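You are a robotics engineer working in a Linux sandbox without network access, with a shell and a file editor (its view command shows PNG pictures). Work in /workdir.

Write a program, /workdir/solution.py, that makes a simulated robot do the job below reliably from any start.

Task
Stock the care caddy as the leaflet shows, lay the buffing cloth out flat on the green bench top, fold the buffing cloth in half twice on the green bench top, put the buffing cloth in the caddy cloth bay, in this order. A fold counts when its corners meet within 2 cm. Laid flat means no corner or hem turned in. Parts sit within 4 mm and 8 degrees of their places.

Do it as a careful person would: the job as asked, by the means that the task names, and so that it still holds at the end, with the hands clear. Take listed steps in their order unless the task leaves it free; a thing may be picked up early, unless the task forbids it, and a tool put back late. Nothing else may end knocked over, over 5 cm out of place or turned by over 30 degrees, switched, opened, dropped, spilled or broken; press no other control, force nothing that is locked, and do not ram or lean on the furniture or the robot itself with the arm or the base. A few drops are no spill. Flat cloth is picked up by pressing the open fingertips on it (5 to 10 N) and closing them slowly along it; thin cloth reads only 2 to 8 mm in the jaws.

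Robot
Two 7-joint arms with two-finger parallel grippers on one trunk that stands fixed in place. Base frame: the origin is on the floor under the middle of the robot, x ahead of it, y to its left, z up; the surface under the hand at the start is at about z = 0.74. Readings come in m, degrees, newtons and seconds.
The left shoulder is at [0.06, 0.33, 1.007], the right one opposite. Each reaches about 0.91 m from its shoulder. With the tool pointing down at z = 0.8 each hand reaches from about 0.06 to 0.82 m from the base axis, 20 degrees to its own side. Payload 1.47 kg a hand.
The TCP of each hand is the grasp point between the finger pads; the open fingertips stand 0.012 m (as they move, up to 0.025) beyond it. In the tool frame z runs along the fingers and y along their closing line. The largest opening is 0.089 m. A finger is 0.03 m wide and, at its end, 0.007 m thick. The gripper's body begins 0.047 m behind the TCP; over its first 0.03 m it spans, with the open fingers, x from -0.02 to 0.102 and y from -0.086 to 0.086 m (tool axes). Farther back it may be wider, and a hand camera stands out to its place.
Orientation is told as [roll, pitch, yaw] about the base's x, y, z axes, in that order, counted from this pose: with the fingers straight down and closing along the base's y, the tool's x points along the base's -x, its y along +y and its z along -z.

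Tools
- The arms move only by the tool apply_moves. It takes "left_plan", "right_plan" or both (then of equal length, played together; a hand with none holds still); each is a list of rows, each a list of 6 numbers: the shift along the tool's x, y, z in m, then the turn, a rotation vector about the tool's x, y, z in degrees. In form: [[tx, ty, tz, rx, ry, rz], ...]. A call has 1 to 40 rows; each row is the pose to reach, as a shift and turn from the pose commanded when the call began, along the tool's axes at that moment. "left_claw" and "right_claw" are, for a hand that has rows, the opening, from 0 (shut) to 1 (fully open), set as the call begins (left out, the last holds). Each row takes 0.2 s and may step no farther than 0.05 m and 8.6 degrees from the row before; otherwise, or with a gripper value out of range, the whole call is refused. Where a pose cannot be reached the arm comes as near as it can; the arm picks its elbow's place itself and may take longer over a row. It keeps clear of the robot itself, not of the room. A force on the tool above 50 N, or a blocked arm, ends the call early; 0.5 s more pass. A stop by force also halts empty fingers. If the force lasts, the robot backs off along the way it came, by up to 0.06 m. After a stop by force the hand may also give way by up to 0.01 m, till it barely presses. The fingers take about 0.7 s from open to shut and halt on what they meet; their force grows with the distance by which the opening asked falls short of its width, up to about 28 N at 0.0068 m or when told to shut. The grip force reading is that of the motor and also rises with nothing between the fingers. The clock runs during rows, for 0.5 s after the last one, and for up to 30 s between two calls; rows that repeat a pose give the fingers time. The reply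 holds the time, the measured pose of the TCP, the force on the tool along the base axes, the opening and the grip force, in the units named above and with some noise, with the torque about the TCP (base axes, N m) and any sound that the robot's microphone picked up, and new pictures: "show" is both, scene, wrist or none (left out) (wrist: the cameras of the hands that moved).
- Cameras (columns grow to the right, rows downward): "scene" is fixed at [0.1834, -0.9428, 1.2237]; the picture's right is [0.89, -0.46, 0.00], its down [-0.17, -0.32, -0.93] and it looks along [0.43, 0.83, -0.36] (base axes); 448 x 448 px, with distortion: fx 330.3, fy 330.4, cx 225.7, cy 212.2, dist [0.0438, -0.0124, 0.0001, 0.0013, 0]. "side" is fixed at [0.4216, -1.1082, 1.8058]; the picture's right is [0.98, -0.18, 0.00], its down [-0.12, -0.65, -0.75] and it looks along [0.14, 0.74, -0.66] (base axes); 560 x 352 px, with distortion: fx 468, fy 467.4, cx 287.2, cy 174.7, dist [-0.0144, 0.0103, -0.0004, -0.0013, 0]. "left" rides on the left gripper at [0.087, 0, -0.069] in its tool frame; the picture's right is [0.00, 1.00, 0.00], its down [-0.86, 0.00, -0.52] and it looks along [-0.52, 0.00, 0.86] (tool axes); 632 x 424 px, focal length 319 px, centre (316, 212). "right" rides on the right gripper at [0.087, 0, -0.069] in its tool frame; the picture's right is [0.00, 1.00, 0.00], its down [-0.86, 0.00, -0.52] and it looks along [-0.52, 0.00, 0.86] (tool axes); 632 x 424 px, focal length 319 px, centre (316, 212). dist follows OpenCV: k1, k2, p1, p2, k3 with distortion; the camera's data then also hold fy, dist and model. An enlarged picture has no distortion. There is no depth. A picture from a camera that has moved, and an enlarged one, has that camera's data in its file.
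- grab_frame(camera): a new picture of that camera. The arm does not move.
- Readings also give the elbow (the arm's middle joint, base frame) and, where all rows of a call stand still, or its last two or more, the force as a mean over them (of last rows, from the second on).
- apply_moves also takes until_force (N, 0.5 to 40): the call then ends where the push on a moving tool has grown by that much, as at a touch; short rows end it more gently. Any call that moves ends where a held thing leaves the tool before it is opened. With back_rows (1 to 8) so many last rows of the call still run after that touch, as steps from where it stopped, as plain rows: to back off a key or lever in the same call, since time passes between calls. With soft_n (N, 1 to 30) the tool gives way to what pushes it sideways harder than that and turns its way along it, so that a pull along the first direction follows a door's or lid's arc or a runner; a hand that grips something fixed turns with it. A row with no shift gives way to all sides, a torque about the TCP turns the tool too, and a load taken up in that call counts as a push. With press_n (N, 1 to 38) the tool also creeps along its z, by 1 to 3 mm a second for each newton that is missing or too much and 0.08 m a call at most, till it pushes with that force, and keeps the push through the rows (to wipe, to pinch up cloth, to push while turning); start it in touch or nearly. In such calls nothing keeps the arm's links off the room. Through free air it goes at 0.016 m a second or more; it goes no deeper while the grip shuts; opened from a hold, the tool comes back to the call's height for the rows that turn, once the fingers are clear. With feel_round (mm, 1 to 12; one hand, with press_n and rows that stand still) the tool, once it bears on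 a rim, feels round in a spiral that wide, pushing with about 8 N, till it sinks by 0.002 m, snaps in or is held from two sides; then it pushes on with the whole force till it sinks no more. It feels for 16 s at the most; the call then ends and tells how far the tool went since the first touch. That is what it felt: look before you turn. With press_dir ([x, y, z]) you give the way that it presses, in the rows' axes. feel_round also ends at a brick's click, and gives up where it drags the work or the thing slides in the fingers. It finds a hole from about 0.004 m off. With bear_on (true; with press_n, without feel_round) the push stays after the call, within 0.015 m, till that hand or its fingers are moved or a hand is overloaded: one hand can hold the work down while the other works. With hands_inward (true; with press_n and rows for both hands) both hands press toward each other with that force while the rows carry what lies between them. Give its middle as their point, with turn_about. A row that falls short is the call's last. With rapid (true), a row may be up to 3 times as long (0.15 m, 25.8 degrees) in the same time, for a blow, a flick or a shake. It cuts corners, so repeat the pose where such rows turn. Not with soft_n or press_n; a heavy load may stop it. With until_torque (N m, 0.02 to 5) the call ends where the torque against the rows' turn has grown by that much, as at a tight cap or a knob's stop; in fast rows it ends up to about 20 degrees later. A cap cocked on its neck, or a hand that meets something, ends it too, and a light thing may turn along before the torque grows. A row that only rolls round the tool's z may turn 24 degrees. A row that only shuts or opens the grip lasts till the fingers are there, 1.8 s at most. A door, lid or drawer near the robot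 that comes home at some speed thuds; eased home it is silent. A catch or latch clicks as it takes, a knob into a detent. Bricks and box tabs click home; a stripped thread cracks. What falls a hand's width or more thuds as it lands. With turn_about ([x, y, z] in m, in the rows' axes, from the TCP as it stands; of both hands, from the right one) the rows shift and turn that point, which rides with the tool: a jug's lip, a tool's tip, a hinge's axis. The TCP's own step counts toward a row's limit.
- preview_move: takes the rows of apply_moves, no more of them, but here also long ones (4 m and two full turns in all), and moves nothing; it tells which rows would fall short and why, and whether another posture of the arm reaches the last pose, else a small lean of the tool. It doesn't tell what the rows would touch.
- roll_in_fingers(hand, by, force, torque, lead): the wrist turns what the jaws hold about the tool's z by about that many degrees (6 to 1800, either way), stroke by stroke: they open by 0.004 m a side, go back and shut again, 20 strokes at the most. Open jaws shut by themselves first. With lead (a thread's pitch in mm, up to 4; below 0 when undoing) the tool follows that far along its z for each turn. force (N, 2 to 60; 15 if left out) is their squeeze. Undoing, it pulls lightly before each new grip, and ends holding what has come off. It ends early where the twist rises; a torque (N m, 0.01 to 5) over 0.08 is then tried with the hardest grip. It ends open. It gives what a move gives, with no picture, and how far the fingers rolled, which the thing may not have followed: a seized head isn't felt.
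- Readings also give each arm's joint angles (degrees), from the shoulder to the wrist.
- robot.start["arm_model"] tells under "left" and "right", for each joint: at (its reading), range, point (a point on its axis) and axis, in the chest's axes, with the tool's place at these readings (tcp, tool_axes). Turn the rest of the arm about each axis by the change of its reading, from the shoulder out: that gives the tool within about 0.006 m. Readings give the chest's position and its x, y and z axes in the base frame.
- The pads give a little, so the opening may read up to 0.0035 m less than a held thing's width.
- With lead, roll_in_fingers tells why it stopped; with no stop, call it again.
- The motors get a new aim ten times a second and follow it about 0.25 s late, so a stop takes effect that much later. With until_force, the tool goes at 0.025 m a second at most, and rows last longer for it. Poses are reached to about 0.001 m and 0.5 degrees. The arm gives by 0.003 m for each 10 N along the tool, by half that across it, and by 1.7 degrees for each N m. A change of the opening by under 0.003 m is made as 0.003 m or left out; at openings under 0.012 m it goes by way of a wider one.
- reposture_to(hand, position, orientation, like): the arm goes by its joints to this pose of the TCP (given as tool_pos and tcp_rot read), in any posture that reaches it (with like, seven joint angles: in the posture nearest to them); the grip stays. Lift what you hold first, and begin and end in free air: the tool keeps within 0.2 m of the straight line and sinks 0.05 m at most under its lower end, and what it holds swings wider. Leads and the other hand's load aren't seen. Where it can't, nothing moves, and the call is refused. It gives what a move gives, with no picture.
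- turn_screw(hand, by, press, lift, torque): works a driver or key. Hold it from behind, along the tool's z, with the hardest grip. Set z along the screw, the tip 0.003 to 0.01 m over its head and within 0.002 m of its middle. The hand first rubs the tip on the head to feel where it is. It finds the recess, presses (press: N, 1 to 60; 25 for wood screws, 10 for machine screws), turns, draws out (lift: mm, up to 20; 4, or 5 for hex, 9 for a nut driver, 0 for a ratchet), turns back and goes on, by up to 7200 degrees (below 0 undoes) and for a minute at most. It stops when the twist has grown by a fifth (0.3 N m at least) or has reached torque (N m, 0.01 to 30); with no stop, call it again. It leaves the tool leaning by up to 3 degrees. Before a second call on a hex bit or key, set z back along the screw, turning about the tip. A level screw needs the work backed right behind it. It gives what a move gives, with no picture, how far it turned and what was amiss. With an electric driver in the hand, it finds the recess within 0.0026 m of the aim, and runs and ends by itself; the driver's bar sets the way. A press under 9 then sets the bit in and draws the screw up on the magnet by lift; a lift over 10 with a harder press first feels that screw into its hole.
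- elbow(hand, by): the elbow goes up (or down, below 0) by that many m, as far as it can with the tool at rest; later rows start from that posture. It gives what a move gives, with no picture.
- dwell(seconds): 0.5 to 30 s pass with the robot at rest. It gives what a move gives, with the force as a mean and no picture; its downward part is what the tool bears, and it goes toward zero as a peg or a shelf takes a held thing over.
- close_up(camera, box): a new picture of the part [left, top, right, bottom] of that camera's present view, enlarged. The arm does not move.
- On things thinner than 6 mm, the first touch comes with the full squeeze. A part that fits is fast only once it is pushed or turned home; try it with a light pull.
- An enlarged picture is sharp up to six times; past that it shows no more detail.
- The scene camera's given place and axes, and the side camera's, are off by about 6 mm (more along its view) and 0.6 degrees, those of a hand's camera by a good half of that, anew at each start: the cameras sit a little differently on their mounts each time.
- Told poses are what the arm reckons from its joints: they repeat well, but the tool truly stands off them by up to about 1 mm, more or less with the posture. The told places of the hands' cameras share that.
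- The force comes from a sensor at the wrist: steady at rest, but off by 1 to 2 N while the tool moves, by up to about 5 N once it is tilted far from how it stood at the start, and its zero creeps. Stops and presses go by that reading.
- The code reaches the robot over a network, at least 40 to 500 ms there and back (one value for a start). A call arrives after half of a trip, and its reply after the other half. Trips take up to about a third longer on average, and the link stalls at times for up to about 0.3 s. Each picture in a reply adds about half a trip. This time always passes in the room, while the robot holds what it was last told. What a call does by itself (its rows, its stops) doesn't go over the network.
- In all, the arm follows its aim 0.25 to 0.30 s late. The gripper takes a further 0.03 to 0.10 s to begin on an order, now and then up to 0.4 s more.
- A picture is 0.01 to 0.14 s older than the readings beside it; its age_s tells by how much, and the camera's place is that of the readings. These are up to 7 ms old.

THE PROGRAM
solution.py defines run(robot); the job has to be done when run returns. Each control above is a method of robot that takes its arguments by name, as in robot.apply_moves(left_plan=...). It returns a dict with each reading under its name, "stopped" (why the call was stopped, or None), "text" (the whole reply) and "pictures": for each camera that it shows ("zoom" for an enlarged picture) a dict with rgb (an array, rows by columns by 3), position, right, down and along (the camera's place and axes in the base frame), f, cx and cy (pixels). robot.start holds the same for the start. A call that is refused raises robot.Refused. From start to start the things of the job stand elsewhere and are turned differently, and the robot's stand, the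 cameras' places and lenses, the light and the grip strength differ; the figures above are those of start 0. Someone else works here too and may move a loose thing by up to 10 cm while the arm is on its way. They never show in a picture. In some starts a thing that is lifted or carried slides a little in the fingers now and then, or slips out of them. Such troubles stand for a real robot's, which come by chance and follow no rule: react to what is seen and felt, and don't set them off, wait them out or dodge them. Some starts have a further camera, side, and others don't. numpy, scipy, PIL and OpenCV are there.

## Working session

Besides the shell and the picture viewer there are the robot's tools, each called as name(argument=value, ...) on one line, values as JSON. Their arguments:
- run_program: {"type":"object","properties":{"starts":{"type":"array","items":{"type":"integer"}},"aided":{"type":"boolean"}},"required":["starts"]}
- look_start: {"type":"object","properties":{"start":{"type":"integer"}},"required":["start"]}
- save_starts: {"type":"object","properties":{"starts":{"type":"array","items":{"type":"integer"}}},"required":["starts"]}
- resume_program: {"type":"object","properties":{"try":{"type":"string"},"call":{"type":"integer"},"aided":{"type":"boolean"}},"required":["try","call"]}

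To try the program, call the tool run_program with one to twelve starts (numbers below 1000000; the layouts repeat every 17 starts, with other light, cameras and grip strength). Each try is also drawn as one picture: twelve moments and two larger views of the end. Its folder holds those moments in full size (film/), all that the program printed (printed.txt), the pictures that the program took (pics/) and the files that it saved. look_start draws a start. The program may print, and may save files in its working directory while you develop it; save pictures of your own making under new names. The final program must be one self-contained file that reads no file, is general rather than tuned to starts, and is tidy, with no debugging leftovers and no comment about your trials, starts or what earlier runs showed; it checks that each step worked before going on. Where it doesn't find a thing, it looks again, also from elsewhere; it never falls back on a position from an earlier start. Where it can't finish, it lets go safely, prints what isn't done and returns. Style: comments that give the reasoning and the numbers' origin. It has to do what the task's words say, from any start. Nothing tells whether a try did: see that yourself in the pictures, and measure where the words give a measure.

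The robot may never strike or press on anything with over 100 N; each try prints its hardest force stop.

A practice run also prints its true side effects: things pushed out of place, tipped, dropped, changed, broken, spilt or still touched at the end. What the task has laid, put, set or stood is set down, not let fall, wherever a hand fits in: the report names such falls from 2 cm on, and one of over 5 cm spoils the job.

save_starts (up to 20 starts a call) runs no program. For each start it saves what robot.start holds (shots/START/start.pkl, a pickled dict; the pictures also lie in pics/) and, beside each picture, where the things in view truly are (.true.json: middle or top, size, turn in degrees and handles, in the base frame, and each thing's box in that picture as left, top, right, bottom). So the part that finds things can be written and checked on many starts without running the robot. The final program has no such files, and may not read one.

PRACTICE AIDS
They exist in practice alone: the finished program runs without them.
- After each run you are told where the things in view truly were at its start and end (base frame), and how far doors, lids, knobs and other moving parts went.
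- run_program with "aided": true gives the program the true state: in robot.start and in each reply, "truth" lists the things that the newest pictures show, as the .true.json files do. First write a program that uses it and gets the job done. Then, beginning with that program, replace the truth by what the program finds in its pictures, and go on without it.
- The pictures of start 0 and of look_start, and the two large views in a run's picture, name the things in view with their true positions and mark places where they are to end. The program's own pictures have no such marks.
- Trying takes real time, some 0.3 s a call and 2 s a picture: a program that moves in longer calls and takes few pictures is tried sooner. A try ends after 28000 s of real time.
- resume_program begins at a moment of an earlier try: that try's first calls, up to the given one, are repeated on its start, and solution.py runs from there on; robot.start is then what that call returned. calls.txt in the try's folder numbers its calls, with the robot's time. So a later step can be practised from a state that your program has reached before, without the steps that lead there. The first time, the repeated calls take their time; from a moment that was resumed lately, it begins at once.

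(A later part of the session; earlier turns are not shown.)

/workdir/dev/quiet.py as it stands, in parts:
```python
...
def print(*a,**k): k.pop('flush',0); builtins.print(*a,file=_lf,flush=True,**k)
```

run_program(starts=[0,1,2,3,4,5,6,7,10,12,13,15], aided=true)

```text
start 0: the program ran to its end; ended at 1129 s after 473 calls; force stops 0; side effects: none; picture: runs/036_start0/film.png
truly, at the start (base frame, m): guitar polish bottle middle [0.393, -0.368, 0.796], turned -91.0 degrees; lemon oil bottle middle [0.301, -0.284, 0.789], turned 161.0 degrees; fret paste tin middle [0.343, -0.108, 0.753], turned 46.0 degrees; string cleaner stick middle [0.376, -0.269, 0.78], turned 45.0 degrees; fret eraser middle [0.445, 0.059, 0.754], turned -123.0 degrees; dusting brush middle [0.466, -0.008, 0.79], turned -83.0 degrees; buffing cloth middle [0.529, 0.203, 0.759], its own corners [[0.486, 0.209, 0.741], [0.553, 0.142, 0.741], [0.571, 0.149, 0.801], [0.549, 0.329, 0.742]], 25% lying open; green bench top top [0.678, 0.035, 0.74], turned 90.0 degrees; caddy cloth bay top [0.532, -0.136, 0.746], turned 90.0 degrees; care caddy middle [0.532, -0.202, 0.757], turned -90.0 degrees
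truly, at the end (base frame, m): guitar polish bottle middle [0.599, -0.33, 0.804], turned -92.0 degrees; lemon oil bottle middle [0.598, -0.261, 0.797], turned -160.0 degrees; fret paste tin middle [0.531, -0.332, 0.775], turned -133.0 degrees; string cleaner stick middle [0.535, -0.263, 0.788], turned 126.0 degrees; fret eraser middle [0.466, -0.327, 0.774], turned -90.0 degrees; dusting brush middle [0.471, -0.26, 0.798], turned -42.0 degrees; buffing cloth middle [0.497, 0.166, 0.743], its own corners [[0.373, 0.323, 0.741], [0.596, 0.274, 0.759], [0.574, 0.012, 0.743], [0.351, 0.034, 0.742]], 84% lying open; green bench top top [0.678, 0.035, 0.74], turned 90.0 degrees; caddy cloth bay top [0.532, -0.136, 0.746], turned 90.0 degrees; care caddy middle [0.532, -0.202, 0.757], turned -90.0 degrees

start 1: the program ran to its end; ended at 1150 s after 490 calls; force stops 0; side effects: none; picture: runs/036_start1/film.png
truly, at the start (base frame, m): guitar polish bottle middle [0.472, -0.277, 0.796], turned -102.0 degrees; lemon oil bottle middle [0.44, -0.167, 0.789], turned 165.0 degrees; fret paste tin middle [0.452, 0.079, 0.753], turned -10.0 degrees; string cleaner stick middle [0.455, -0.377, 0.78], turned -75.0 degrees; fret eraser middle [0.649, 0.032, 0.754], turned 3.0 degrees; dusting brush middle [0.504, -0.018, 0.79], turned -80.0 degrees; buffing cloth middle [0.573, 0.195, 0.76], its own corners [[0.522, 0.193, 0.741], [0.558, 0.101, 0.741], [0.502, 0.182, 0.759], [0.661, 0.281, 0.741]], 21% lying open; green bench top top [0.777, 0.035, 0.74], turned 90.0 degrees; caddy cloth bay top [0.632, -0.136, 0.746], turned 90.0 degrees; care caddy middle [0.632, -0.202, 0.757], turned -90.0 degrees
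truly, at the end (base frame, m): guitar polish bottle middle [0.697, -0.334, 0.804], turned -103.0 degrees; lemon oil bottle middle [0.697, -0.266, 0.797], turned -136.0 degrees; fret paste tin middle [0.63, -0.334, 0.775], turned 148.0 degrees; string cleaner stick middle [0.636, -0.266, 0.788], turned -156.0 degrees; fret eraser middle [0.565, -0.329, 0.774], turned 89.0 degrees; dusting brush middle [0.572, -0.262, 0.798], turned -121.0 degrees; buffing cloth middle [0.512, 0.111, 0.751], its own corners [[0.586, 0.035, 0.751], [0.57, 0.074, 0.751], [0.567, 0.273, 0.772], [0.418, 0.056, 0.745]], 35% lying open; green bench top top [0.777, 0.035, 0.74], turned 90.0 degrees; caddy cloth bay top [0.635, -0.139, 0.746], turned 89.0 degrees; care caddy middle [0.634, -0.205, 0.757], turned -91.0 degrees

start 2: the program ran to its end; ended at 959 s after 493 calls; force stops 0; side effects: none; picture: runs/036_start2/film.png
truly, at the start (base frame, m): guitar polish bottle middle [0.354, -0.129, 0.796], turned 0.0 degrees; lemon oil bottle middle [0.486, 0.029, 0.789], turned -49.0 degrees; fret paste tin middle [0.429, -0.204, 0.753], turned -172.0 degrees; string cleaner stick middle [0.405, -0.314, 0.78], turned -56.0 degrees; fret eraser middle [0.359, 0.0, 0.754], turned -66.0 degrees; dusting brush middle [0.546, 0.051, 0.79], turned -124.0 degrees; buffing cloth middle [0.515, 0.221, 0.758], its own corners [[0.478, 0.229, 0.741], [0.504, 0.122, 0.741], [0.451, 0.195, 0.745], [0.596, 0.329, 0.741]], 23% lying open; green bench top top [0.727, 0.035, 0.74], turned 90.0 degrees; caddy cloth bay top [0.582, -0.136, 0.746], turned 90.0 degrees; care caddy middle [0.582, -0.202, 0.757], turned -90.0 degrees
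truly, at the end (base frame, m): guitar polish bottle middle [0.648, -0.329, 0.804], turned -5.0 degrees; lemon oil bottle middle [0.649, -0.261, 0.797], turned 7.0 degrees; fret paste tin middle [0.582, -0.329, 0.775], turned -93.0 degrees; string cleaner stick middle [0.586, -0.261, 0.788], turned -54.0 degrees; fret eraser middle [0.516, -0.328, 0.774], turned -90.0 degrees; dusting brush middle [0.521, -0.259, 0.798], turned -124.0 degrees; buffing cloth middle [0.597, 0.2, 0.745], its own corners [[0.683, 0.01, 0.744], [0.426, 0.127, 0.745], [0.584, 0.319, 0.741], [0.672, 0.272, 0.744]], 76% lying open; green bench top top [0.727, 0.035, 0.74], turned 90.0 degrees; caddy cloth bay top [0.582, -0.136, 0.746], turned 90.0 degrees; care caddy middle [0.582, -0.202, 0.757], turned -90.0 degrees

start 3: the program ran to its end; ended at 1215 s after 508 calls; force stops 0; side effects: none; picture: runs/036_start3/film.png
truly, at the start (base frame, m): guitar polish bottle middle [0.301, -0.248, 0.796], turned -48.0 degrees; lemon oil bottle middle [0.368, -0.177, 0.789], turned 104.0 degrees; fret paste tin middle [0.392, 0.165, 0.753], turned 108.0 degrees; string cleaner stick middle [0.344, -0.328, 0.78], turned 72.0 degrees; fret eraser middle [0.383, -0.397, 0.754], turned -46.0 degrees; dusting brush middle [0.424, 0.021, 0.79], turned -87.0 degrees; buffing cloth middle [0.555, 0.188, 0.762], its own corners [[0.511, 0.191, 0.741], [0.57, 0.113, 0.741], [0.512, 0.174, 0.767], [0.63, 0.291, 0.741]], 23% lying open; green bench top top [0.677, 0.035, 0.74], turned 90.0 degrees; caddy cloth bay top [0.532, -0.136, 0.746], turned 90.0 degrees; care caddy middle [0.532, -0.202, 0.757], turned -90.0 degrees
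truly, at the end (base frame, m): guitar polish bottle middle [0.599, -0.329, 0.804], turned -48.0 degrees; lemon oil bottle middle [0.599, -0.262, 0.797], turned 104.0 degrees; fret paste tin middle [0.533, -0.331, 0.775], turned -31.0 degrees; string cleaner stick middle [0.536, -0.262, 0.788], turned 72.0 degrees; fret eraser middle [0.467, -0.328, 0.774], turned -90.0 degrees; dusting brush middle [0.473, -0.261, 0.798], turned -126.0 degrees; buffing cloth middle [0.525, 0.163, 0.743], its own corners [[0.666, 0.016, 0.741], [0.386, 0.014, 0.744], [0.381, 0.294, 0.741], [0.668, 0.307, 0.741]], 96% lying open; green bench top top [0.677, 0.035, 0.74], turned 90.0 degrees; caddy cloth bay top [0.532, -0.136, 0.746], turned 90.0 degrees; care caddy middle [0.532, -0.202, 0.757], turned -90.0 degrees

start 4: the program ran to its end; ended at 1114 s after 509 calls; force stops 0; side effects: none; picture: runs/036_start4/film.png
truly, at the start (base frame, m): guitar polish bottle middle [0.384, -0.277, 0.796], turned -124.0 degrees; lemon oil bottle middle [0.405, 0.113, 0.789], turned 51.0 degrees; fret paste tin middle [0.38, -0.13, 0.753], turned 21.0 degrees; string cleaner stick middle [0.313, -0.243, 0.78], turned 66.0 degrees; fret eraser middle [0.343, -0.404, 0.754], turned 131.0 degrees; dusting brush middle [0.406, 0.041, 0.79], turned -118.0 degrees; buffing cloth middle [0.571, 0.201, 0.761], its own corners [[0.522, 0.175, 0.741], [0.596, 0.086, 0.741], [0.515, 0.154, 0.75], [0.576, 0.353, 0.741]], 25% lying open; green bench top top [0.677, 0.035, 0.74], turned 90.0 degrees; caddy cloth bay top [0.532, -0.136, 0.746], turned 90.0 degrees; care caddy middle [0.532, -0.202, 0.757], turned -90.0 degrees
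truly, at the end (base frame, m): guitar polish bottle middle [0.598, -0.33, 0.804], turned -124.0 degrees; lemon oil bottle middle [0.598, -0.262, 0.797], turned 12.0 degrees; fret paste tin middle [0.531, -0.331, 0.775], turned 61.0 degrees; string cleaner stick middle [0.536, -0.263, 0.788], turned 66.0 degrees; fret eraser middle [0.465, -0.328, 0.774], turned 90.0 degrees; dusting brush middle [0.472, -0.26, 0.798], turned -78.0 degrees; buffing cloth middle [0.538, 0.137, 0.745], its own corners [[0.583, 0.308, 0.756], [0.59, 0.02, 0.755], [0.505, -0.035, 0.741], [0.382, 0.201, 0.743]], 62% lying open; green bench top top [0.677, 0.035, 0.74], turned 90.0 degrees; caddy cloth bay top [0.532, -0.136, 0.746], turned 90.0 degrees; care caddy middle [0.532, -0.202, 0.757], turned -90.0 degrees

start 5: the program ran to its end; ended at 863 s after 469 calls; force stops 0; side effects: none; picture: runs/036_start5/film.png
truly, at the start (base frame, m): guitar polish bottle middle [0.313, -0.271, 0.796], turned -43.0 degrees; lemon oil bottle middle [0.381, -0.307, 0.789], turned 110.0 degrees; fret paste tin middle [0.362, -0.105, 0.753], turned -145.0 degrees; string cleaner stick middle [0.324, -0.195, 0.78], turned -144.0 degrees; fret eraser middle [0.461, 0.058, 0.754], turned -138.0 degrees; dusting brush middle [0.373, -0.033, 0.79], turned -64.0 degrees; buffing cloth middle [0.484, 0.199, 0.76], its own corners [[0.437, 0.175, 0.741], [0.488, 0.11, 0.741], [0.421, 0.15, 0.763], [0.538, 0.288, 0.744]], 21% lying open; green bench top top [0.677, 0.085, 0.74], turned 90.0 degrees; caddy cloth bay top [0.532, -0.086, 0.746], turned 90.0 degrees; care caddy middle [0.532, -0.152, 0.757], turned -90.0 degrees; care kit leaflet middle [0.835, -0.106,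 0.873], turned -90.0 degrees
truly, at the end (base frame, m): guitar polish bottle middle [0.599, -0.28, 0.804], turned -38.0 degrees; lemon oil bottle middle [0.598, -0.211, 0.797], turned 170.0 degrees; fret paste tin middle [0.531, -0.28, 0.775], turned -54.0 degrees; string cleaner stick middle [0.535, -0.212, 0.788], turned -144.0 degrees; fret eraser middle [0.466, -0.278, 0.774], turned -90.0 degrees; dusting brush middle [0.473, -0.21, 0.798], turned -104.0 degrees; buffing cloth middle [0.513, 0.169, 0.748], its own corners [[0.59, 0.043, 0.781], [0.502, 0.104, 0.741], [0.332, 0.252, 0.741], [0.592, 0.317, 0.774]], 62% lying open; green bench top top [0.677, 0.085, 0.74], turned 90.0 degrees; caddy cloth bay top [0.532, -0.086, 0.746], turned 90.0 degrees; care caddy middle [0.532, -0.152, 0.757], turned -90.0 degrees
solution.py:2349: RuntimeWarning: invalid value encountered in arccos
  if tag not in ('carried','open','op','up'): print(f"#{s.rig.n} t={r['clock']:.0f} {tag}",*[f"{h[0]}{f(s.fingertip(h))} yaw{bearing(-s.rig.pose(h)[1][:,0])%360:.0f} ln{np.degrees(np.arccos(-s.rig.pose(h)[1][2,2])):.0f} sw{np.degrees(Chain.swivel(s.rig.chain[h].forward(s.rig.joints()[h])[2])):.0f} F{r[h+'_wrist_force']} w{r[h+'_gripper_width']*1e3:.1f}" for h in hands],*[f(x) for x in a])

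start 6: the program ran to its end; ended at 1105 s after 512 calls; force stops 0; side effects: none; picture: runs/036_start6/film.png
truly, at the start (base frame, m): guitar polish bottle middle [0.486, -0.211, 0.796], turned 155.0 degrees; lemon oil bottle middle [0.388, -0.197, 0.789], turned -110.0 degrees; fret paste tin middle [0.47, 0.036, 0.753], turned -4.0 degrees; string cleaner stick middle [0.407, -0.281, 0.78], turned -27.0 degrees; fret eraser middle [0.487, -0.328, 0.754], turned -35.0 degrees; dusting brush middle [0.525, -0.002, 0.79], turned -73.0 degrees; buffing cloth middle [0.646, 0.211, 0.762], its own corners [[0.598, 0.225, 0.741], [0.647, 0.131, 0.741], [0.604, 0.218, 0.754], [0.716, 0.342, 0.741]], 21% lying open; green bench top top [0.777, 0.035, 0.74], turned 90.0 degrees; caddy cloth bay top [0.632, -0.136, 0.746], turned 90.0 degrees; care caddy middle [0.632, -0.202, 0.757], turned -90.0 degrees
truly, at the end (base frame, m): guitar polish bottle middle [0.678, -0.374, 0.804], turned 149.0 degrees; lemon oil bottle middle [0.685, -0.306, 0.797], turned -56.0 degrees; fret paste tin middle [0.613, -0.368, 0.775], turned 101.0 degrees; string cleaner stick middle [0.624, -0.3, 0.788], turned 57.0 degrees; fret eraser middle [0.547, -0.358, 0.774], turned -96.0 degrees; dusting brush middle [0.56, -0.291, 0.798], turned -79.0 degrees; buffing cloth middle [0.638, 0.167, 0.743], its own corners [[0.729, 0.011, 0.747], [0.516, 0.062, 0.741], [0.504, 0.321, 0.741], [0.703, 0.299, 0.75]], 84% lying open; green bench top top [0.777, 0.035, 0.74], turned 90.0 degrees; caddy cloth bay top [0.632, -0.174, 0.746], turned 84.0 degrees; care caddy middle [0.626, -0.24, 0.757], turned -96.0 degrees

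start 7: the program ran to its end; ended at 1143 s after 509 calls; force stops 0; side effects: none; picture: runs/036_start7/film.png
truly, at the start (base frame, m): guitar polish bottle middle [0.365, -0.163, 0.796], turned -120.0 degrees; lemon oil bottle middle [0.333, -0.273, 0.789], turned 77.0 degrees; fret paste tin middle [0.32, 0.146, 0.753], turned -50.0 degrees; string cleaner stick middle [0.285, -0.28, 0.78], turned -107.0 degrees; fret eraser middle [0.343, -0.029, 0.754], turned 161.0 degrees; dusting brush middle [0.341, 0.026, 0.79], turned -79.0 degrees; buffing cloth middle [0.458, 0.246, 0.763], its own corners [[0.408, 0.25, 0.741], [0.428, 0.142, 0.741], [0.392, 0.236, 0.796], [0.547, 0.356, 0.741]], 23% lying open; green bench top top [0.677, 0.135, 0.74], turned 90.0 degrees; caddy cloth bay top [0.532, -0.036, 0.746], turned 90.0 degrees; care caddy middle [0.532, -0.102, 0.757], turned -90.0 degrees; care kit leaflet middle [0.841, -0.05, 0.873], turned -89.0 degrees
truly, at the end (base frame, m): guitar polish bottle middle [0.598, -0.231, 0.804], turned -120.0 degrees; lemon oil bottle middle [0.598, -0.161, 0.797], turned 137.0 degrees; fret paste tin middle [0.532, -0.228, 0.775], turned 31.0 degrees; string cleaner stick middle [0.535, -0.162, 0.788], turned 173.0 degrees; fret eraser middle [0.467, -0.227, 0.774], turned 90.0 degrees; dusting brush middle [0.473, -0.16, 0.798], turned -79.0 degrees; buffing cloth middle [0.518, 0.236, 0.743], its own corners [[0.419, 0.063, 0.748], [0.609, 0.114, 0.744], [0.583, 0.402, 0.746], [0.373, 0.344, 0.755]], 84% lying open; green bench top top [0.677, 0.135, 0.74], turned 90.0 degrees; caddy cloth bay top [0.532, -0.036, 0.746], turned 90.0 degrees; care caddy middle [0.532, -0.102,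 0.757], turned -90.0 degrees; preamp valve middle [0.631, -0.56, 0.786], turned -90.0 degrees

start 10: the program ran to its end; ended at 1165 s after 489 calls; force stops 1, the hardest at 50 N; side effects: none; picture: runs/036_start10/film.png
truly, at the start (base frame, m): guitar polish bottle middle [0.478, -0.105, 0.796], turned 101.0 degrees; lemon oil bottle middle [0.519, -0.294, 0.789], turned -167.0 degrees; fret paste tin middle [0.491, 0.04, 0.753], turned 52.0 degrees; string cleaner stick middle [0.526, -0.358, 0.78], turned -166.0 degrees; fret eraser middle [0.538, -0.179, 0.754], turned 72.0 degrees; dusting brush middle [0.545, -0.052, 0.79], turned -72.0 degrees; buffing cloth middle [0.668, 0.249, 0.762], its own corners [[0.618, 0.238, 0.741], [0.677, 0.16, 0.741], [0.611, 0.212, 0.769], [0.735, 0.334, 0.743]], 19% lying open; green bench top top [0.827, 0.035, 0.74], turned 90.0 degrees; caddy cloth bay top [0.682, -0.136, 0.746], turned 90.0 degrees; care caddy middle [0.682, -0.202, 0.757], turned -90.0 degrees
truly, at the end (base frame, m): guitar polish bottle middle [0.712, -0.415, 0.804], turned 89.0 degrees; lemon oil bottle middle [0.728, -0.348, 0.797], turned 140.0 degrees; fret paste tin middle [0.648, -0.399, 0.775], turned -67.0 degrees; string cleaner stick middle [0.667, -0.334, 0.788], turned 101.0 degrees; fret eraser middle [0.585, -0.383, 0.774], turned 77.0 degrees; dusting brush middle [0.605, -0.318, 0.798], turned -124.0 degrees; buffing cloth middle [0.666, 0.13, 0.744], its own corners [[0.615, -0.047, 0.741], [0.503, 0.2, 0.755], [0.744, 0.314, 0.768], [0.713, 0.035, 0.744]], 77% lying open; green bench top top [0.827, 0.035, 0.74], turned 90.0 degrees; caddy cloth bay top [0.692, -0.211, 0.746], turned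 77.0 degrees; care caddy middle [0.677, -0.276, 0.757], turned -103.0 degrees

start 12: the program ran to its end; ended at 1169 s after 541 calls; force stops 0; side effects: none; picture: runs/036_start12/film.png
truly, at the start (base frame, m): guitar polish bottle middle [0.301, -0.18, 0.796], turned 37.0 degrees; lemon oil bottle middle [0.37, -0.057, 0.789], turned 36.0 degrees; fret paste tin middle [0.308, 0.043, 0.753], turned 35.0 degrees; string cleaner stick middle [0.31, -0.047, 0.78], turned 146.0 degrees; fret eraser middle [0.356, 0.217, 0.754], turned -167.0 degrees; dusting brush middle [0.421, 0.234, 0.79], turned -113.0 degrees; buffing cloth middle [0.554, 0.369, 0.765], its own corners [[0.506, 0.347, 0.741], [0.6, 0.295, 0.741], [0.508, 0.337, 0.797], [0.563, 0.488, 0.741]], 19% lying open; green bench top top [0.677, 0.235, 0.74], turned 90.0 degrees; caddy cloth bay top [0.532, 0.064, 0.746], turned 90.0 degrees; care caddy middle [0.532, -0.002, 0.757], turned -90.0 degrees; care kit leaflet middle [0.813, 0.095, 0.873], turned -70.0 degrees
truly, at the end (base frame, m): guitar polish bottle middle [0.582, -0.175, 0.804], turned 25.0 degrees; lemon oil bottle middle [0.597, -0.109, 0.797], turned 83.0 degrees; fret paste tin middle [0.519, -0.162, 0.775], turned 123.0 degrees; string cleaner stick middle [0.536, -0.096, 0.788], turned 134.0 degrees; fret eraser middle [0.454, -0.146, 0.774], turned -102.0 degrees; dusting brush middle [0.474, -0.081, 0.798], turned -126.0 degrees; buffing cloth middle [0.448, 0.352, 0.743], its own corners [[0.552, 0.21, 0.741], [0.33, 0.233, 0.744], [0.388, 0.495, 0.744], [0.587, 0.494, 0.752]], 85% lying open; green bench top top [0.677, 0.235, 0.74], turned 90.0 degrees; caddy cloth bay top [0.558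, 0.028, 0.746], turned 78.0 degrees; care caddy middle [0.544, -0.037, 0.757], turned -102.0 degrees; preamp valve middle [0.631, -0.46, 0.786], turned -90.0 degrees; preamp valve middle [0.631, -0.524, 0.786], turned -90.0 degrees; power valve middle [0.695, -0.46, 0.801], turned -90.0 degrees; preamp valve middle [0.695, -0.524, 0.786], turned -90.0 degrees; valve rack middle [0.695, -0.492, 0.751], turned -90.0 degrees

start 13: the program ran to its end; ended at 1122 s after 530 calls; force stops 0; side effects: none; picture: runs/036_start13/film.png
truly, at the start (base frame, m): guitar polish bottle middle [0.444, -0.11, 0.796], turned -80.0 degrees; lemon oil bottle middle [0.414, -0.052, 0.789], turned 115.0 degrees; fret paste tin middle [0.417, 0.132, 0.753], turned -9.0 degrees; string cleaner stick middle [0.446, -0.185, 0.78], turned 160.0 degrees; fret eraser middle [0.496, -0.249, 0.754], turned 68.0 degrees; dusting brush middle [0.495, 0.033, 0.79], turned -62.0 degrees; buffing cloth middle [0.603, 0.281, 0.761], its own corners [[0.564, 0.252, 0.741], [0.651, 0.207, 0.741], [0.575, 0.227, 0.757], [0.639, 0.386, 0.743]], 18% lying open; green bench top top [0.777, 0.135, 0.74], turned 90.0 degrees; caddy cloth bay top [0.632, -0.036, 0.746], turned 90.0 degrees; care caddy middle [0.632, -0.102, 0.757], turned -90.0 degrees
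truly, at the end (base frame, m): guitar polish bottle middle [0.699, -0.229, 0.804], turned -88.0 degrees; lemon oil bottle middle [0.699, -0.161, 0.797], turned 174.0 degrees; fret paste tin middle [0.633, -0.229, 0.775], turned 70.0 degrees; string cleaner stick middle [0.636, -0.161, 0.788], turned 159.0 degrees; fret eraser middle [0.566, -0.228, 0.774], turned 90.0 degrees; dusting brush middle [0.572, -0.16, 0.798], turned -22.0 degrees; buffing cloth middle [0.559, 0.257, 0.745], its own corners [[0.486, 0.108, 0.743], [0.488, 0.401, 0.741], [0.662, 0.402, 0.741], [0.683, 0.122, 0.748]], 76% lying open; green bench top top [0.777, 0.135, 0.74], turned 90.0 degrees; caddy cloth bay top [0.632, -0.036, 0.746], turned 90.0 degrees; care caddy middle [0.632, -0.102, 0.757], turned -90.0 degrees
solution.py:2349: RuntimeWarning: invalid value encountered in arccos
  if tag not in ('carried','open','op','up'): print(f"#{s.rig.n} t={r['clock']:.0f} {tag}",*[f"{h[0]}{f(s.fingertip(h))} yaw{bearing(-s.rig.pose(h)[1][:,0])%360:.0f} ln{np.degrees(np.arccos(-s.rig.pose(h)[1][2,2])):.0f} sw{np.degrees(Chain.swivel(s.rig.chain[h].forward(s.rig.joints()[h])[2])):.0f} F{r[h+'_wrist_force']} w{r[h+'_gripper_width']*1e3:.1f}" for h in hands],*[f(x) for x in a])

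start 15: the program ran to its end; ended at 945 s after 509 calls; force stops 0; side effects: none; picture: runs/036_start15/film.png
truly, at the start (base frame, m): guitar polish bottle middle [0.327, -0.288, 0.796], turned 5.0 degrees; lemon oil bottle middle [0.269, -0.314, 0.789], turned 17.0 degrees; fret paste tin middle [0.312, -0.213, 0.753], turned -35.0 degrees; string cleaner stick middle [0.241, -0.244, 0.78], turned -46.0 degrees; fret eraser middle [0.261, -0.005, 0.754], turned 46.0 degrees; dusting brush middle [0.355, 0.096, 0.79], turned -52.0 degrees; buffing cloth middle [0.472, 0.24, 0.764], its own corners [[0.431, 0.229, 0.741], [0.485, 0.145, 0.741], [0.425, 0.237, 0.784], [0.522, 0.361, 0.741]], 19% lying open; green bench top top [0.627, 0.085, 0.74], turned 90.0 degrees; caddy cloth bay top [0.482, -0.086, 0.746], turned 90.0 degrees; care caddy middle [0.482, -0.152, 0.757], turned -90.0 degrees; care kit leaflet middle [0.746, 0.042, 0.873], turned -85.0 degrees
truly, at the end (base frame, m): guitar polish bottle middle [0.549, -0.279, 0.804], turned 5.0 degrees; lemon oil bottle middle [0.548, -0.211, 0.797], turned 57.0 degrees; fret paste tin middle [0.481, -0.28, 0.775], turned 87.0 degrees; string cleaner stick middle [0.486, -0.211, 0.788], turned -16.0 degrees; fret eraser middle [0.417, -0.277, 0.774], turned 90.0 degrees; dusting brush middle [0.421, -0.21, 0.798], turned -12.0 degrees; buffing cloth middle [0.424, 0.209, 0.743], its own corners [[0.289, 0.056, 0.744], [0.302, 0.339, 0.741], [0.556, 0.366, 0.741], [0.576, 0.074, 0.742]], 93% lying open; green bench top top [0.627, 0.085, 0.74], turned 90.0 degrees; caddy cloth bay top [0.482, -0.086, 0.746], turned 90.0 degrees; care caddy middle [0.482, -0.152, 0.757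], turned -90.0 degrees; preamp valve middle [0.581, -0.61, 0.786], turned -90.0 degrees
```

```bash
cd /workdir; cat > dev/sum.py <<'E'
import sys,glob,re
for d in sorted(glob.glob(f'/workdir/runs/{sys.argv[1]}_*'),key=lambda s:int(s.split('start')[1])):
    out=[]
    for l in open(d+'/log.txt'):
        if 'LOOK' in l:
            m=re.search(r'folds=(\w+) open=([\d.]+)',l); out.append(('F'+m[1]+':' if m[1]!='None' else '')+m[2].lstrip('0'))
        elif ' chose ' in l:
            v=eval('['+l.split('] [')[-1]); out.append(('I' if v[3] else 'a')+('<' if v[1]<0 else '>')+(str(v[0]) if v[0] else '')+('s' if v[2]<200 else ''))
        elif ' trail ' in l: out.append('T')
        elif ' stretched' in l: out[-1]+='+'
        elif 'With the cloth' in l: out.append('!!'+l[16:50].strip())
        elif 'BOXED' in l: out.append('BOX')
        elif l.startswith('DONE'): out.append('DONE')
        elif l.startswith('rt'): out.append(l.strip())
        elif 'Error' in l or 'Failed:' in l: out.append('['+l.strip()[-60:]+']')
    print(d.split('/')[-1],' '.join(out))
E
python3 dev/sum.py 036; TOP=1 N=220 python3 dev/story.py 036/0 036/3 036/4
```

```text
036_start0 .26 a>+ .21 a>+ .24 a>+ .29 T .47 a>+ .60 I<+ F0:.97 F1:.48 .47 I<+ .50 I>+ .55 a>+ .39 T .33 a>+ .73 I<+ .91 I>+ .98 a>+ .95 a>+ .90 a>+ [<run_path>.Failed: the cloth is not folded and in its bay] rt 1692 1129.2 []
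036_start1 .22 a>+ .27 a>+ .25 a>+ .25 T .42 a>++ .61 a>+ .82 I<+ .95 a>+ .82 a>+ .67 a>+ .85 I>++++ .75 I<+ F0:.99 F1:.50 .26 a>+ .36 a>+ .30 a>45+ .43 T [<run_path>.Failed: the cloth is not folded and in its bay] rt 1692 1150.0 []
036_start2 .24 a>+ .63 I<+ F0:.99 F1:.49 .22 a>+ .29 a>+ .25 a>+ .21 T .21 a>+ .28 a>45+ .51 a>+ .43 a>+ .32 T .32 a>+ .34 a>+ .31 a>+ .37 a>+ .70 I>+ [<run_path>.Failed: the cloth is not folded and in its bay] rt 1564 958.6 []
036_start3 .22 a>+ .23 a>90+ .40 a>+ .79 I<+ .97 I>+ .98 I<+ .92 a>+ .90 I<+ .98 I> .94 a>+ .85 I>+ .84 I<+ .91 a>+ .81 I<+ .92 a>+ .89 a>+ .86 I<+ .98 I>+ [<run_path>.Failed: the cloth is not folded and in its bay] rt 1702 1214.8 []
036_start4 .24 a>+ .22 a>90+ .27 a>90+ .83 I<+ .97 a>+ .86 I<+ .96 I>+ .91 I<+ .95 I>+ .94 I<+ .91 I>+ .89 I>+ .82 a>+ .85 I<+ F0:.99 .50 I<+ .44 a>+ .43 a>+ [<run_path>.Failed: the cloth is not folded and in its bay] rt 1630 1113.6 []
036_start5 .21 a>+ .26 a>+ .26 a>+ .23 T .35 a>45+ .28 a>45+ .27 a>45+ .30 a>45+ .30 T .37 a>+ .45 a>+ .45 a>+ .45 a>45+ .53 T .27 a>+ .37 a>45+ .49 a>+ .65 a>+ [<run_path>.Failed: the cloth is not folded and in its bay] rt 1445 863.1 []
036_start6 .21 a>+ .22 a>90+ .31 a>+ .54 T .49 a>+ .93 a>+ .83 I<+ .89 a>+ .88 a>+ .88 a>+ .80 a>+ .85 a>+ .87 a>+ .87 a>+ .80 a>+ .84 I<+ .95 a>+ .86 I>++++ [<run_path>.Failed: the cloth is not folded and in its bay] rt 1657 1104.8 []
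036_start7 .24 a>+ .38 a>+ .88 I<+ .91 I>+++ .93 I<+ .91 a>+ .94 I<+ .91 I>+++ .93 I<+ .88 a>+ .85 I>+++ .76 I<+ .91 a>+ .83 I<+ .88 a>+ .83 I<+ .92 a>+ .86 I>+++ [<run_path>.Failed: the cloth is not folded and in its bay] rt 1702 1142.5 []
036_start10 .19 a>+ .58 a>90++ .59 T .36 T .33 a>+ .43 a>++ .42 a>90++ .27 a>45++ .31 T .41 a>+ .76 a>++ .85 a>+ .81 I<+ 1.00 a>++ .82 a>++ .34 a>+ .58 a>+ .77 a>++ [<run_path>.Failed: the cloth is not folded and in its bay] rt 1696 1165.1 []
036_start12 .20 a>+ .52 a>+ .58 I<+ .97 a>++ .89 I<+ 1.00 a>+ .81 I<+ .80 a>+ .81 I<+ .76 a>+ .81 I<+ .78 a>+ .81 I<+ .70 a>+ .77 I<+ .78 a>+ .77 a>+ .72 I<+ [<run_path>.Failed: the cloth is not folded and in its bay] rt 1752 1169.0 []
036_start13 .19 a>++ .22 a>45+ .30 a>45+ .31 T .29 a>++ .47 a>90+ .52 a>+ .51 I<+ .98 a>45 .95 a>+ .90 a>+ .80 I<+ .86 a>+ .80 I<+ .80 a>+ .81 I<+ .77 a>+ .80 I<+ [<run_path>.Failed: the cloth is not folded and in its bay] rt 1742 1121.8 []
036_start15 .19 a>s+ .24 a>90+ .41 a>+ .76 a>+ .84 I<+ .87 a>+ .95 I<+ F0:1.00 F1:.50 .25 a>+ .62 a>+ .70 I<+ .86 a>+ .88 I<+ .87 a>+ .94 I<+ .93 a>+ .89 I<+ [<run_path>.Failed: the cloth is not folded and in its bay] rt 1434 945.4 []
54
```

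View /workdir/v/a.png

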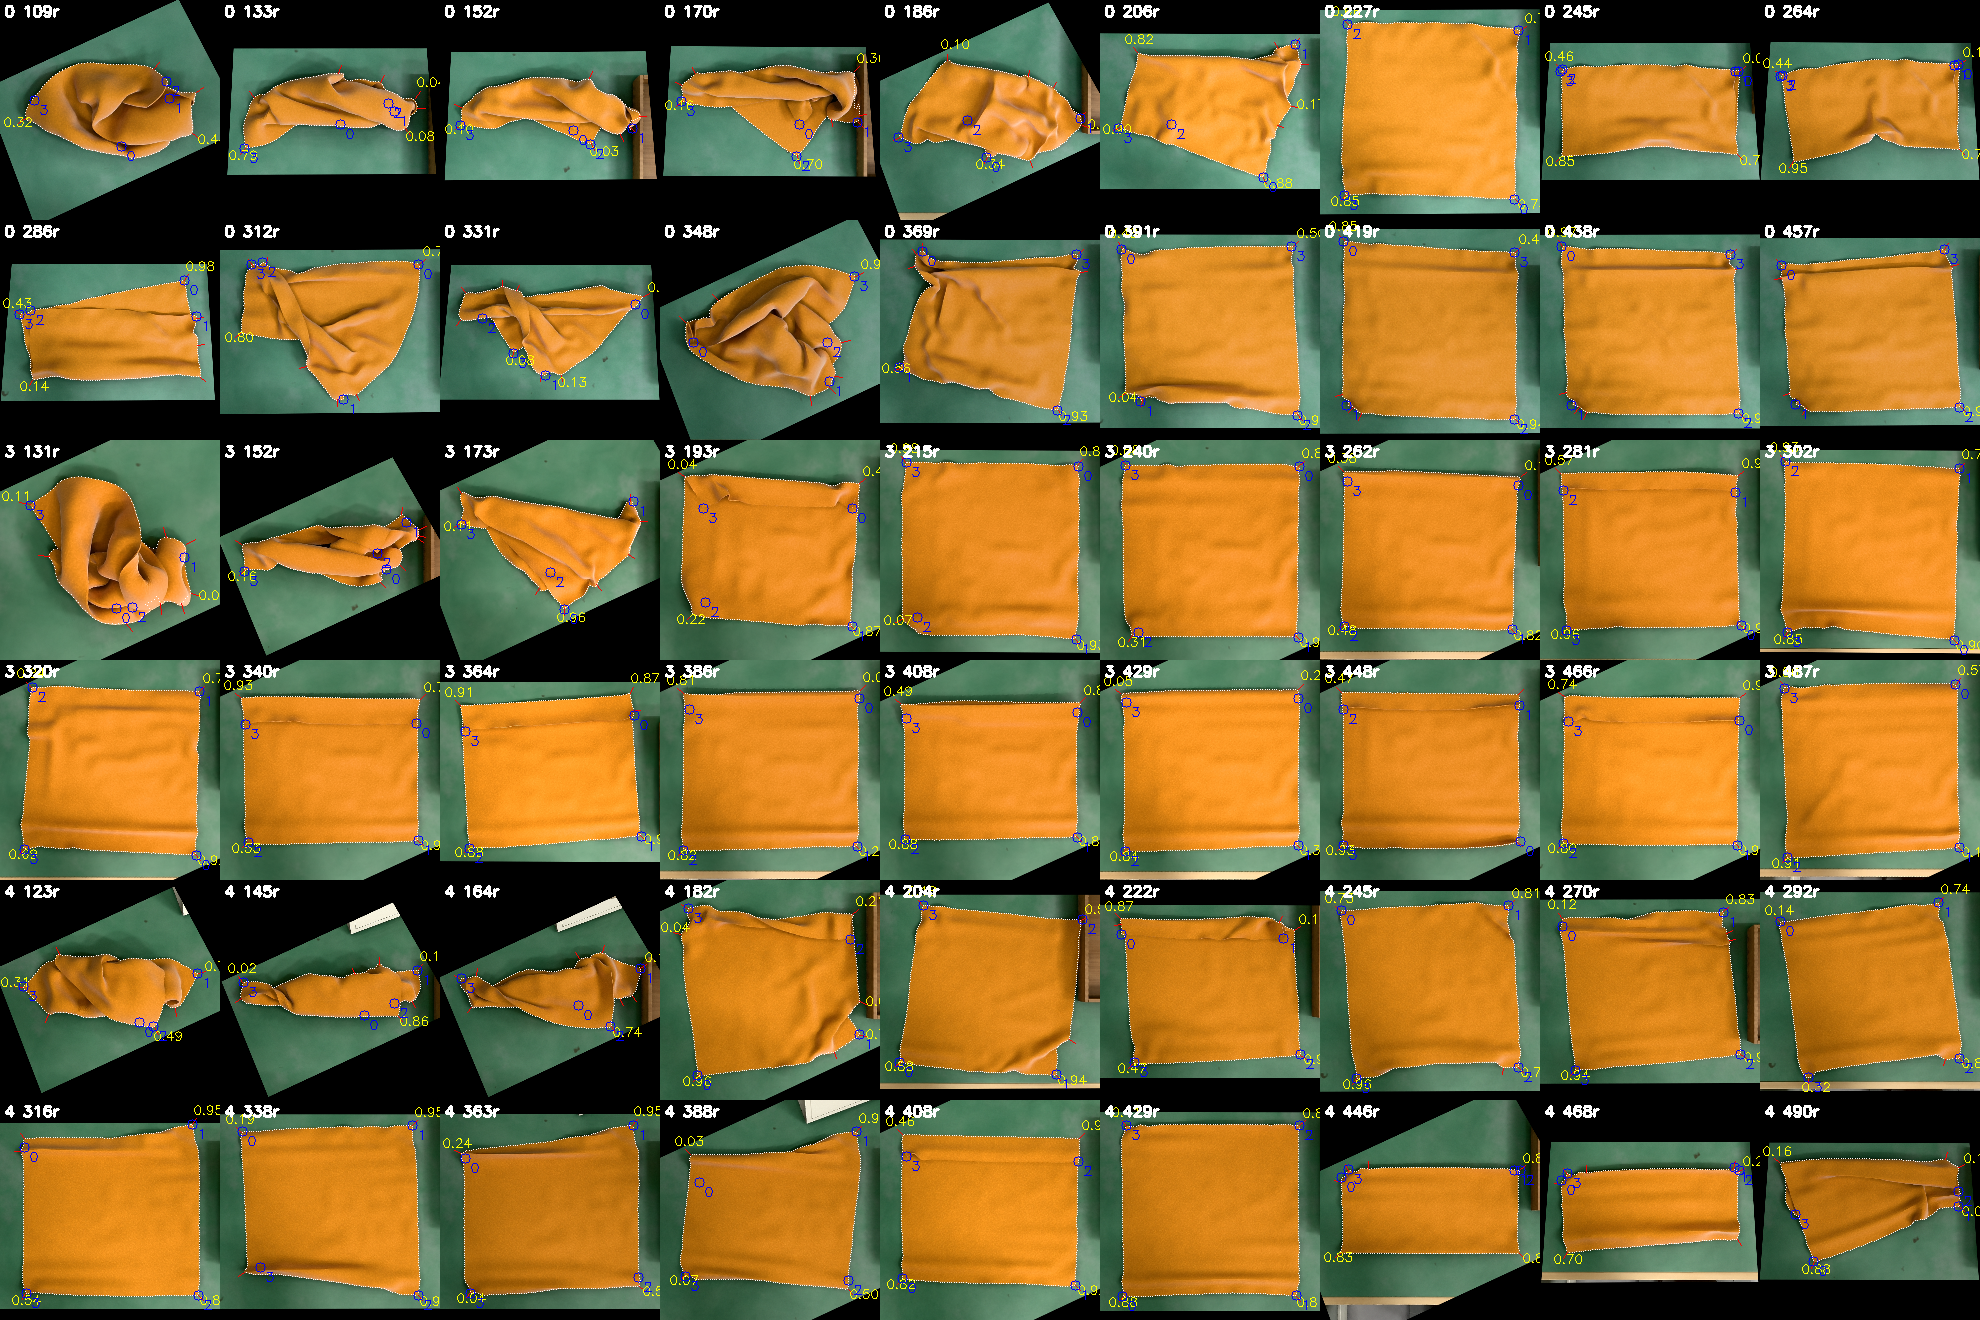

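```bash
cd /workdir; TOP=1 N=247 python3 dev/story.py 036/7:140 036/12:150 036/13:270
```

```text
44
```

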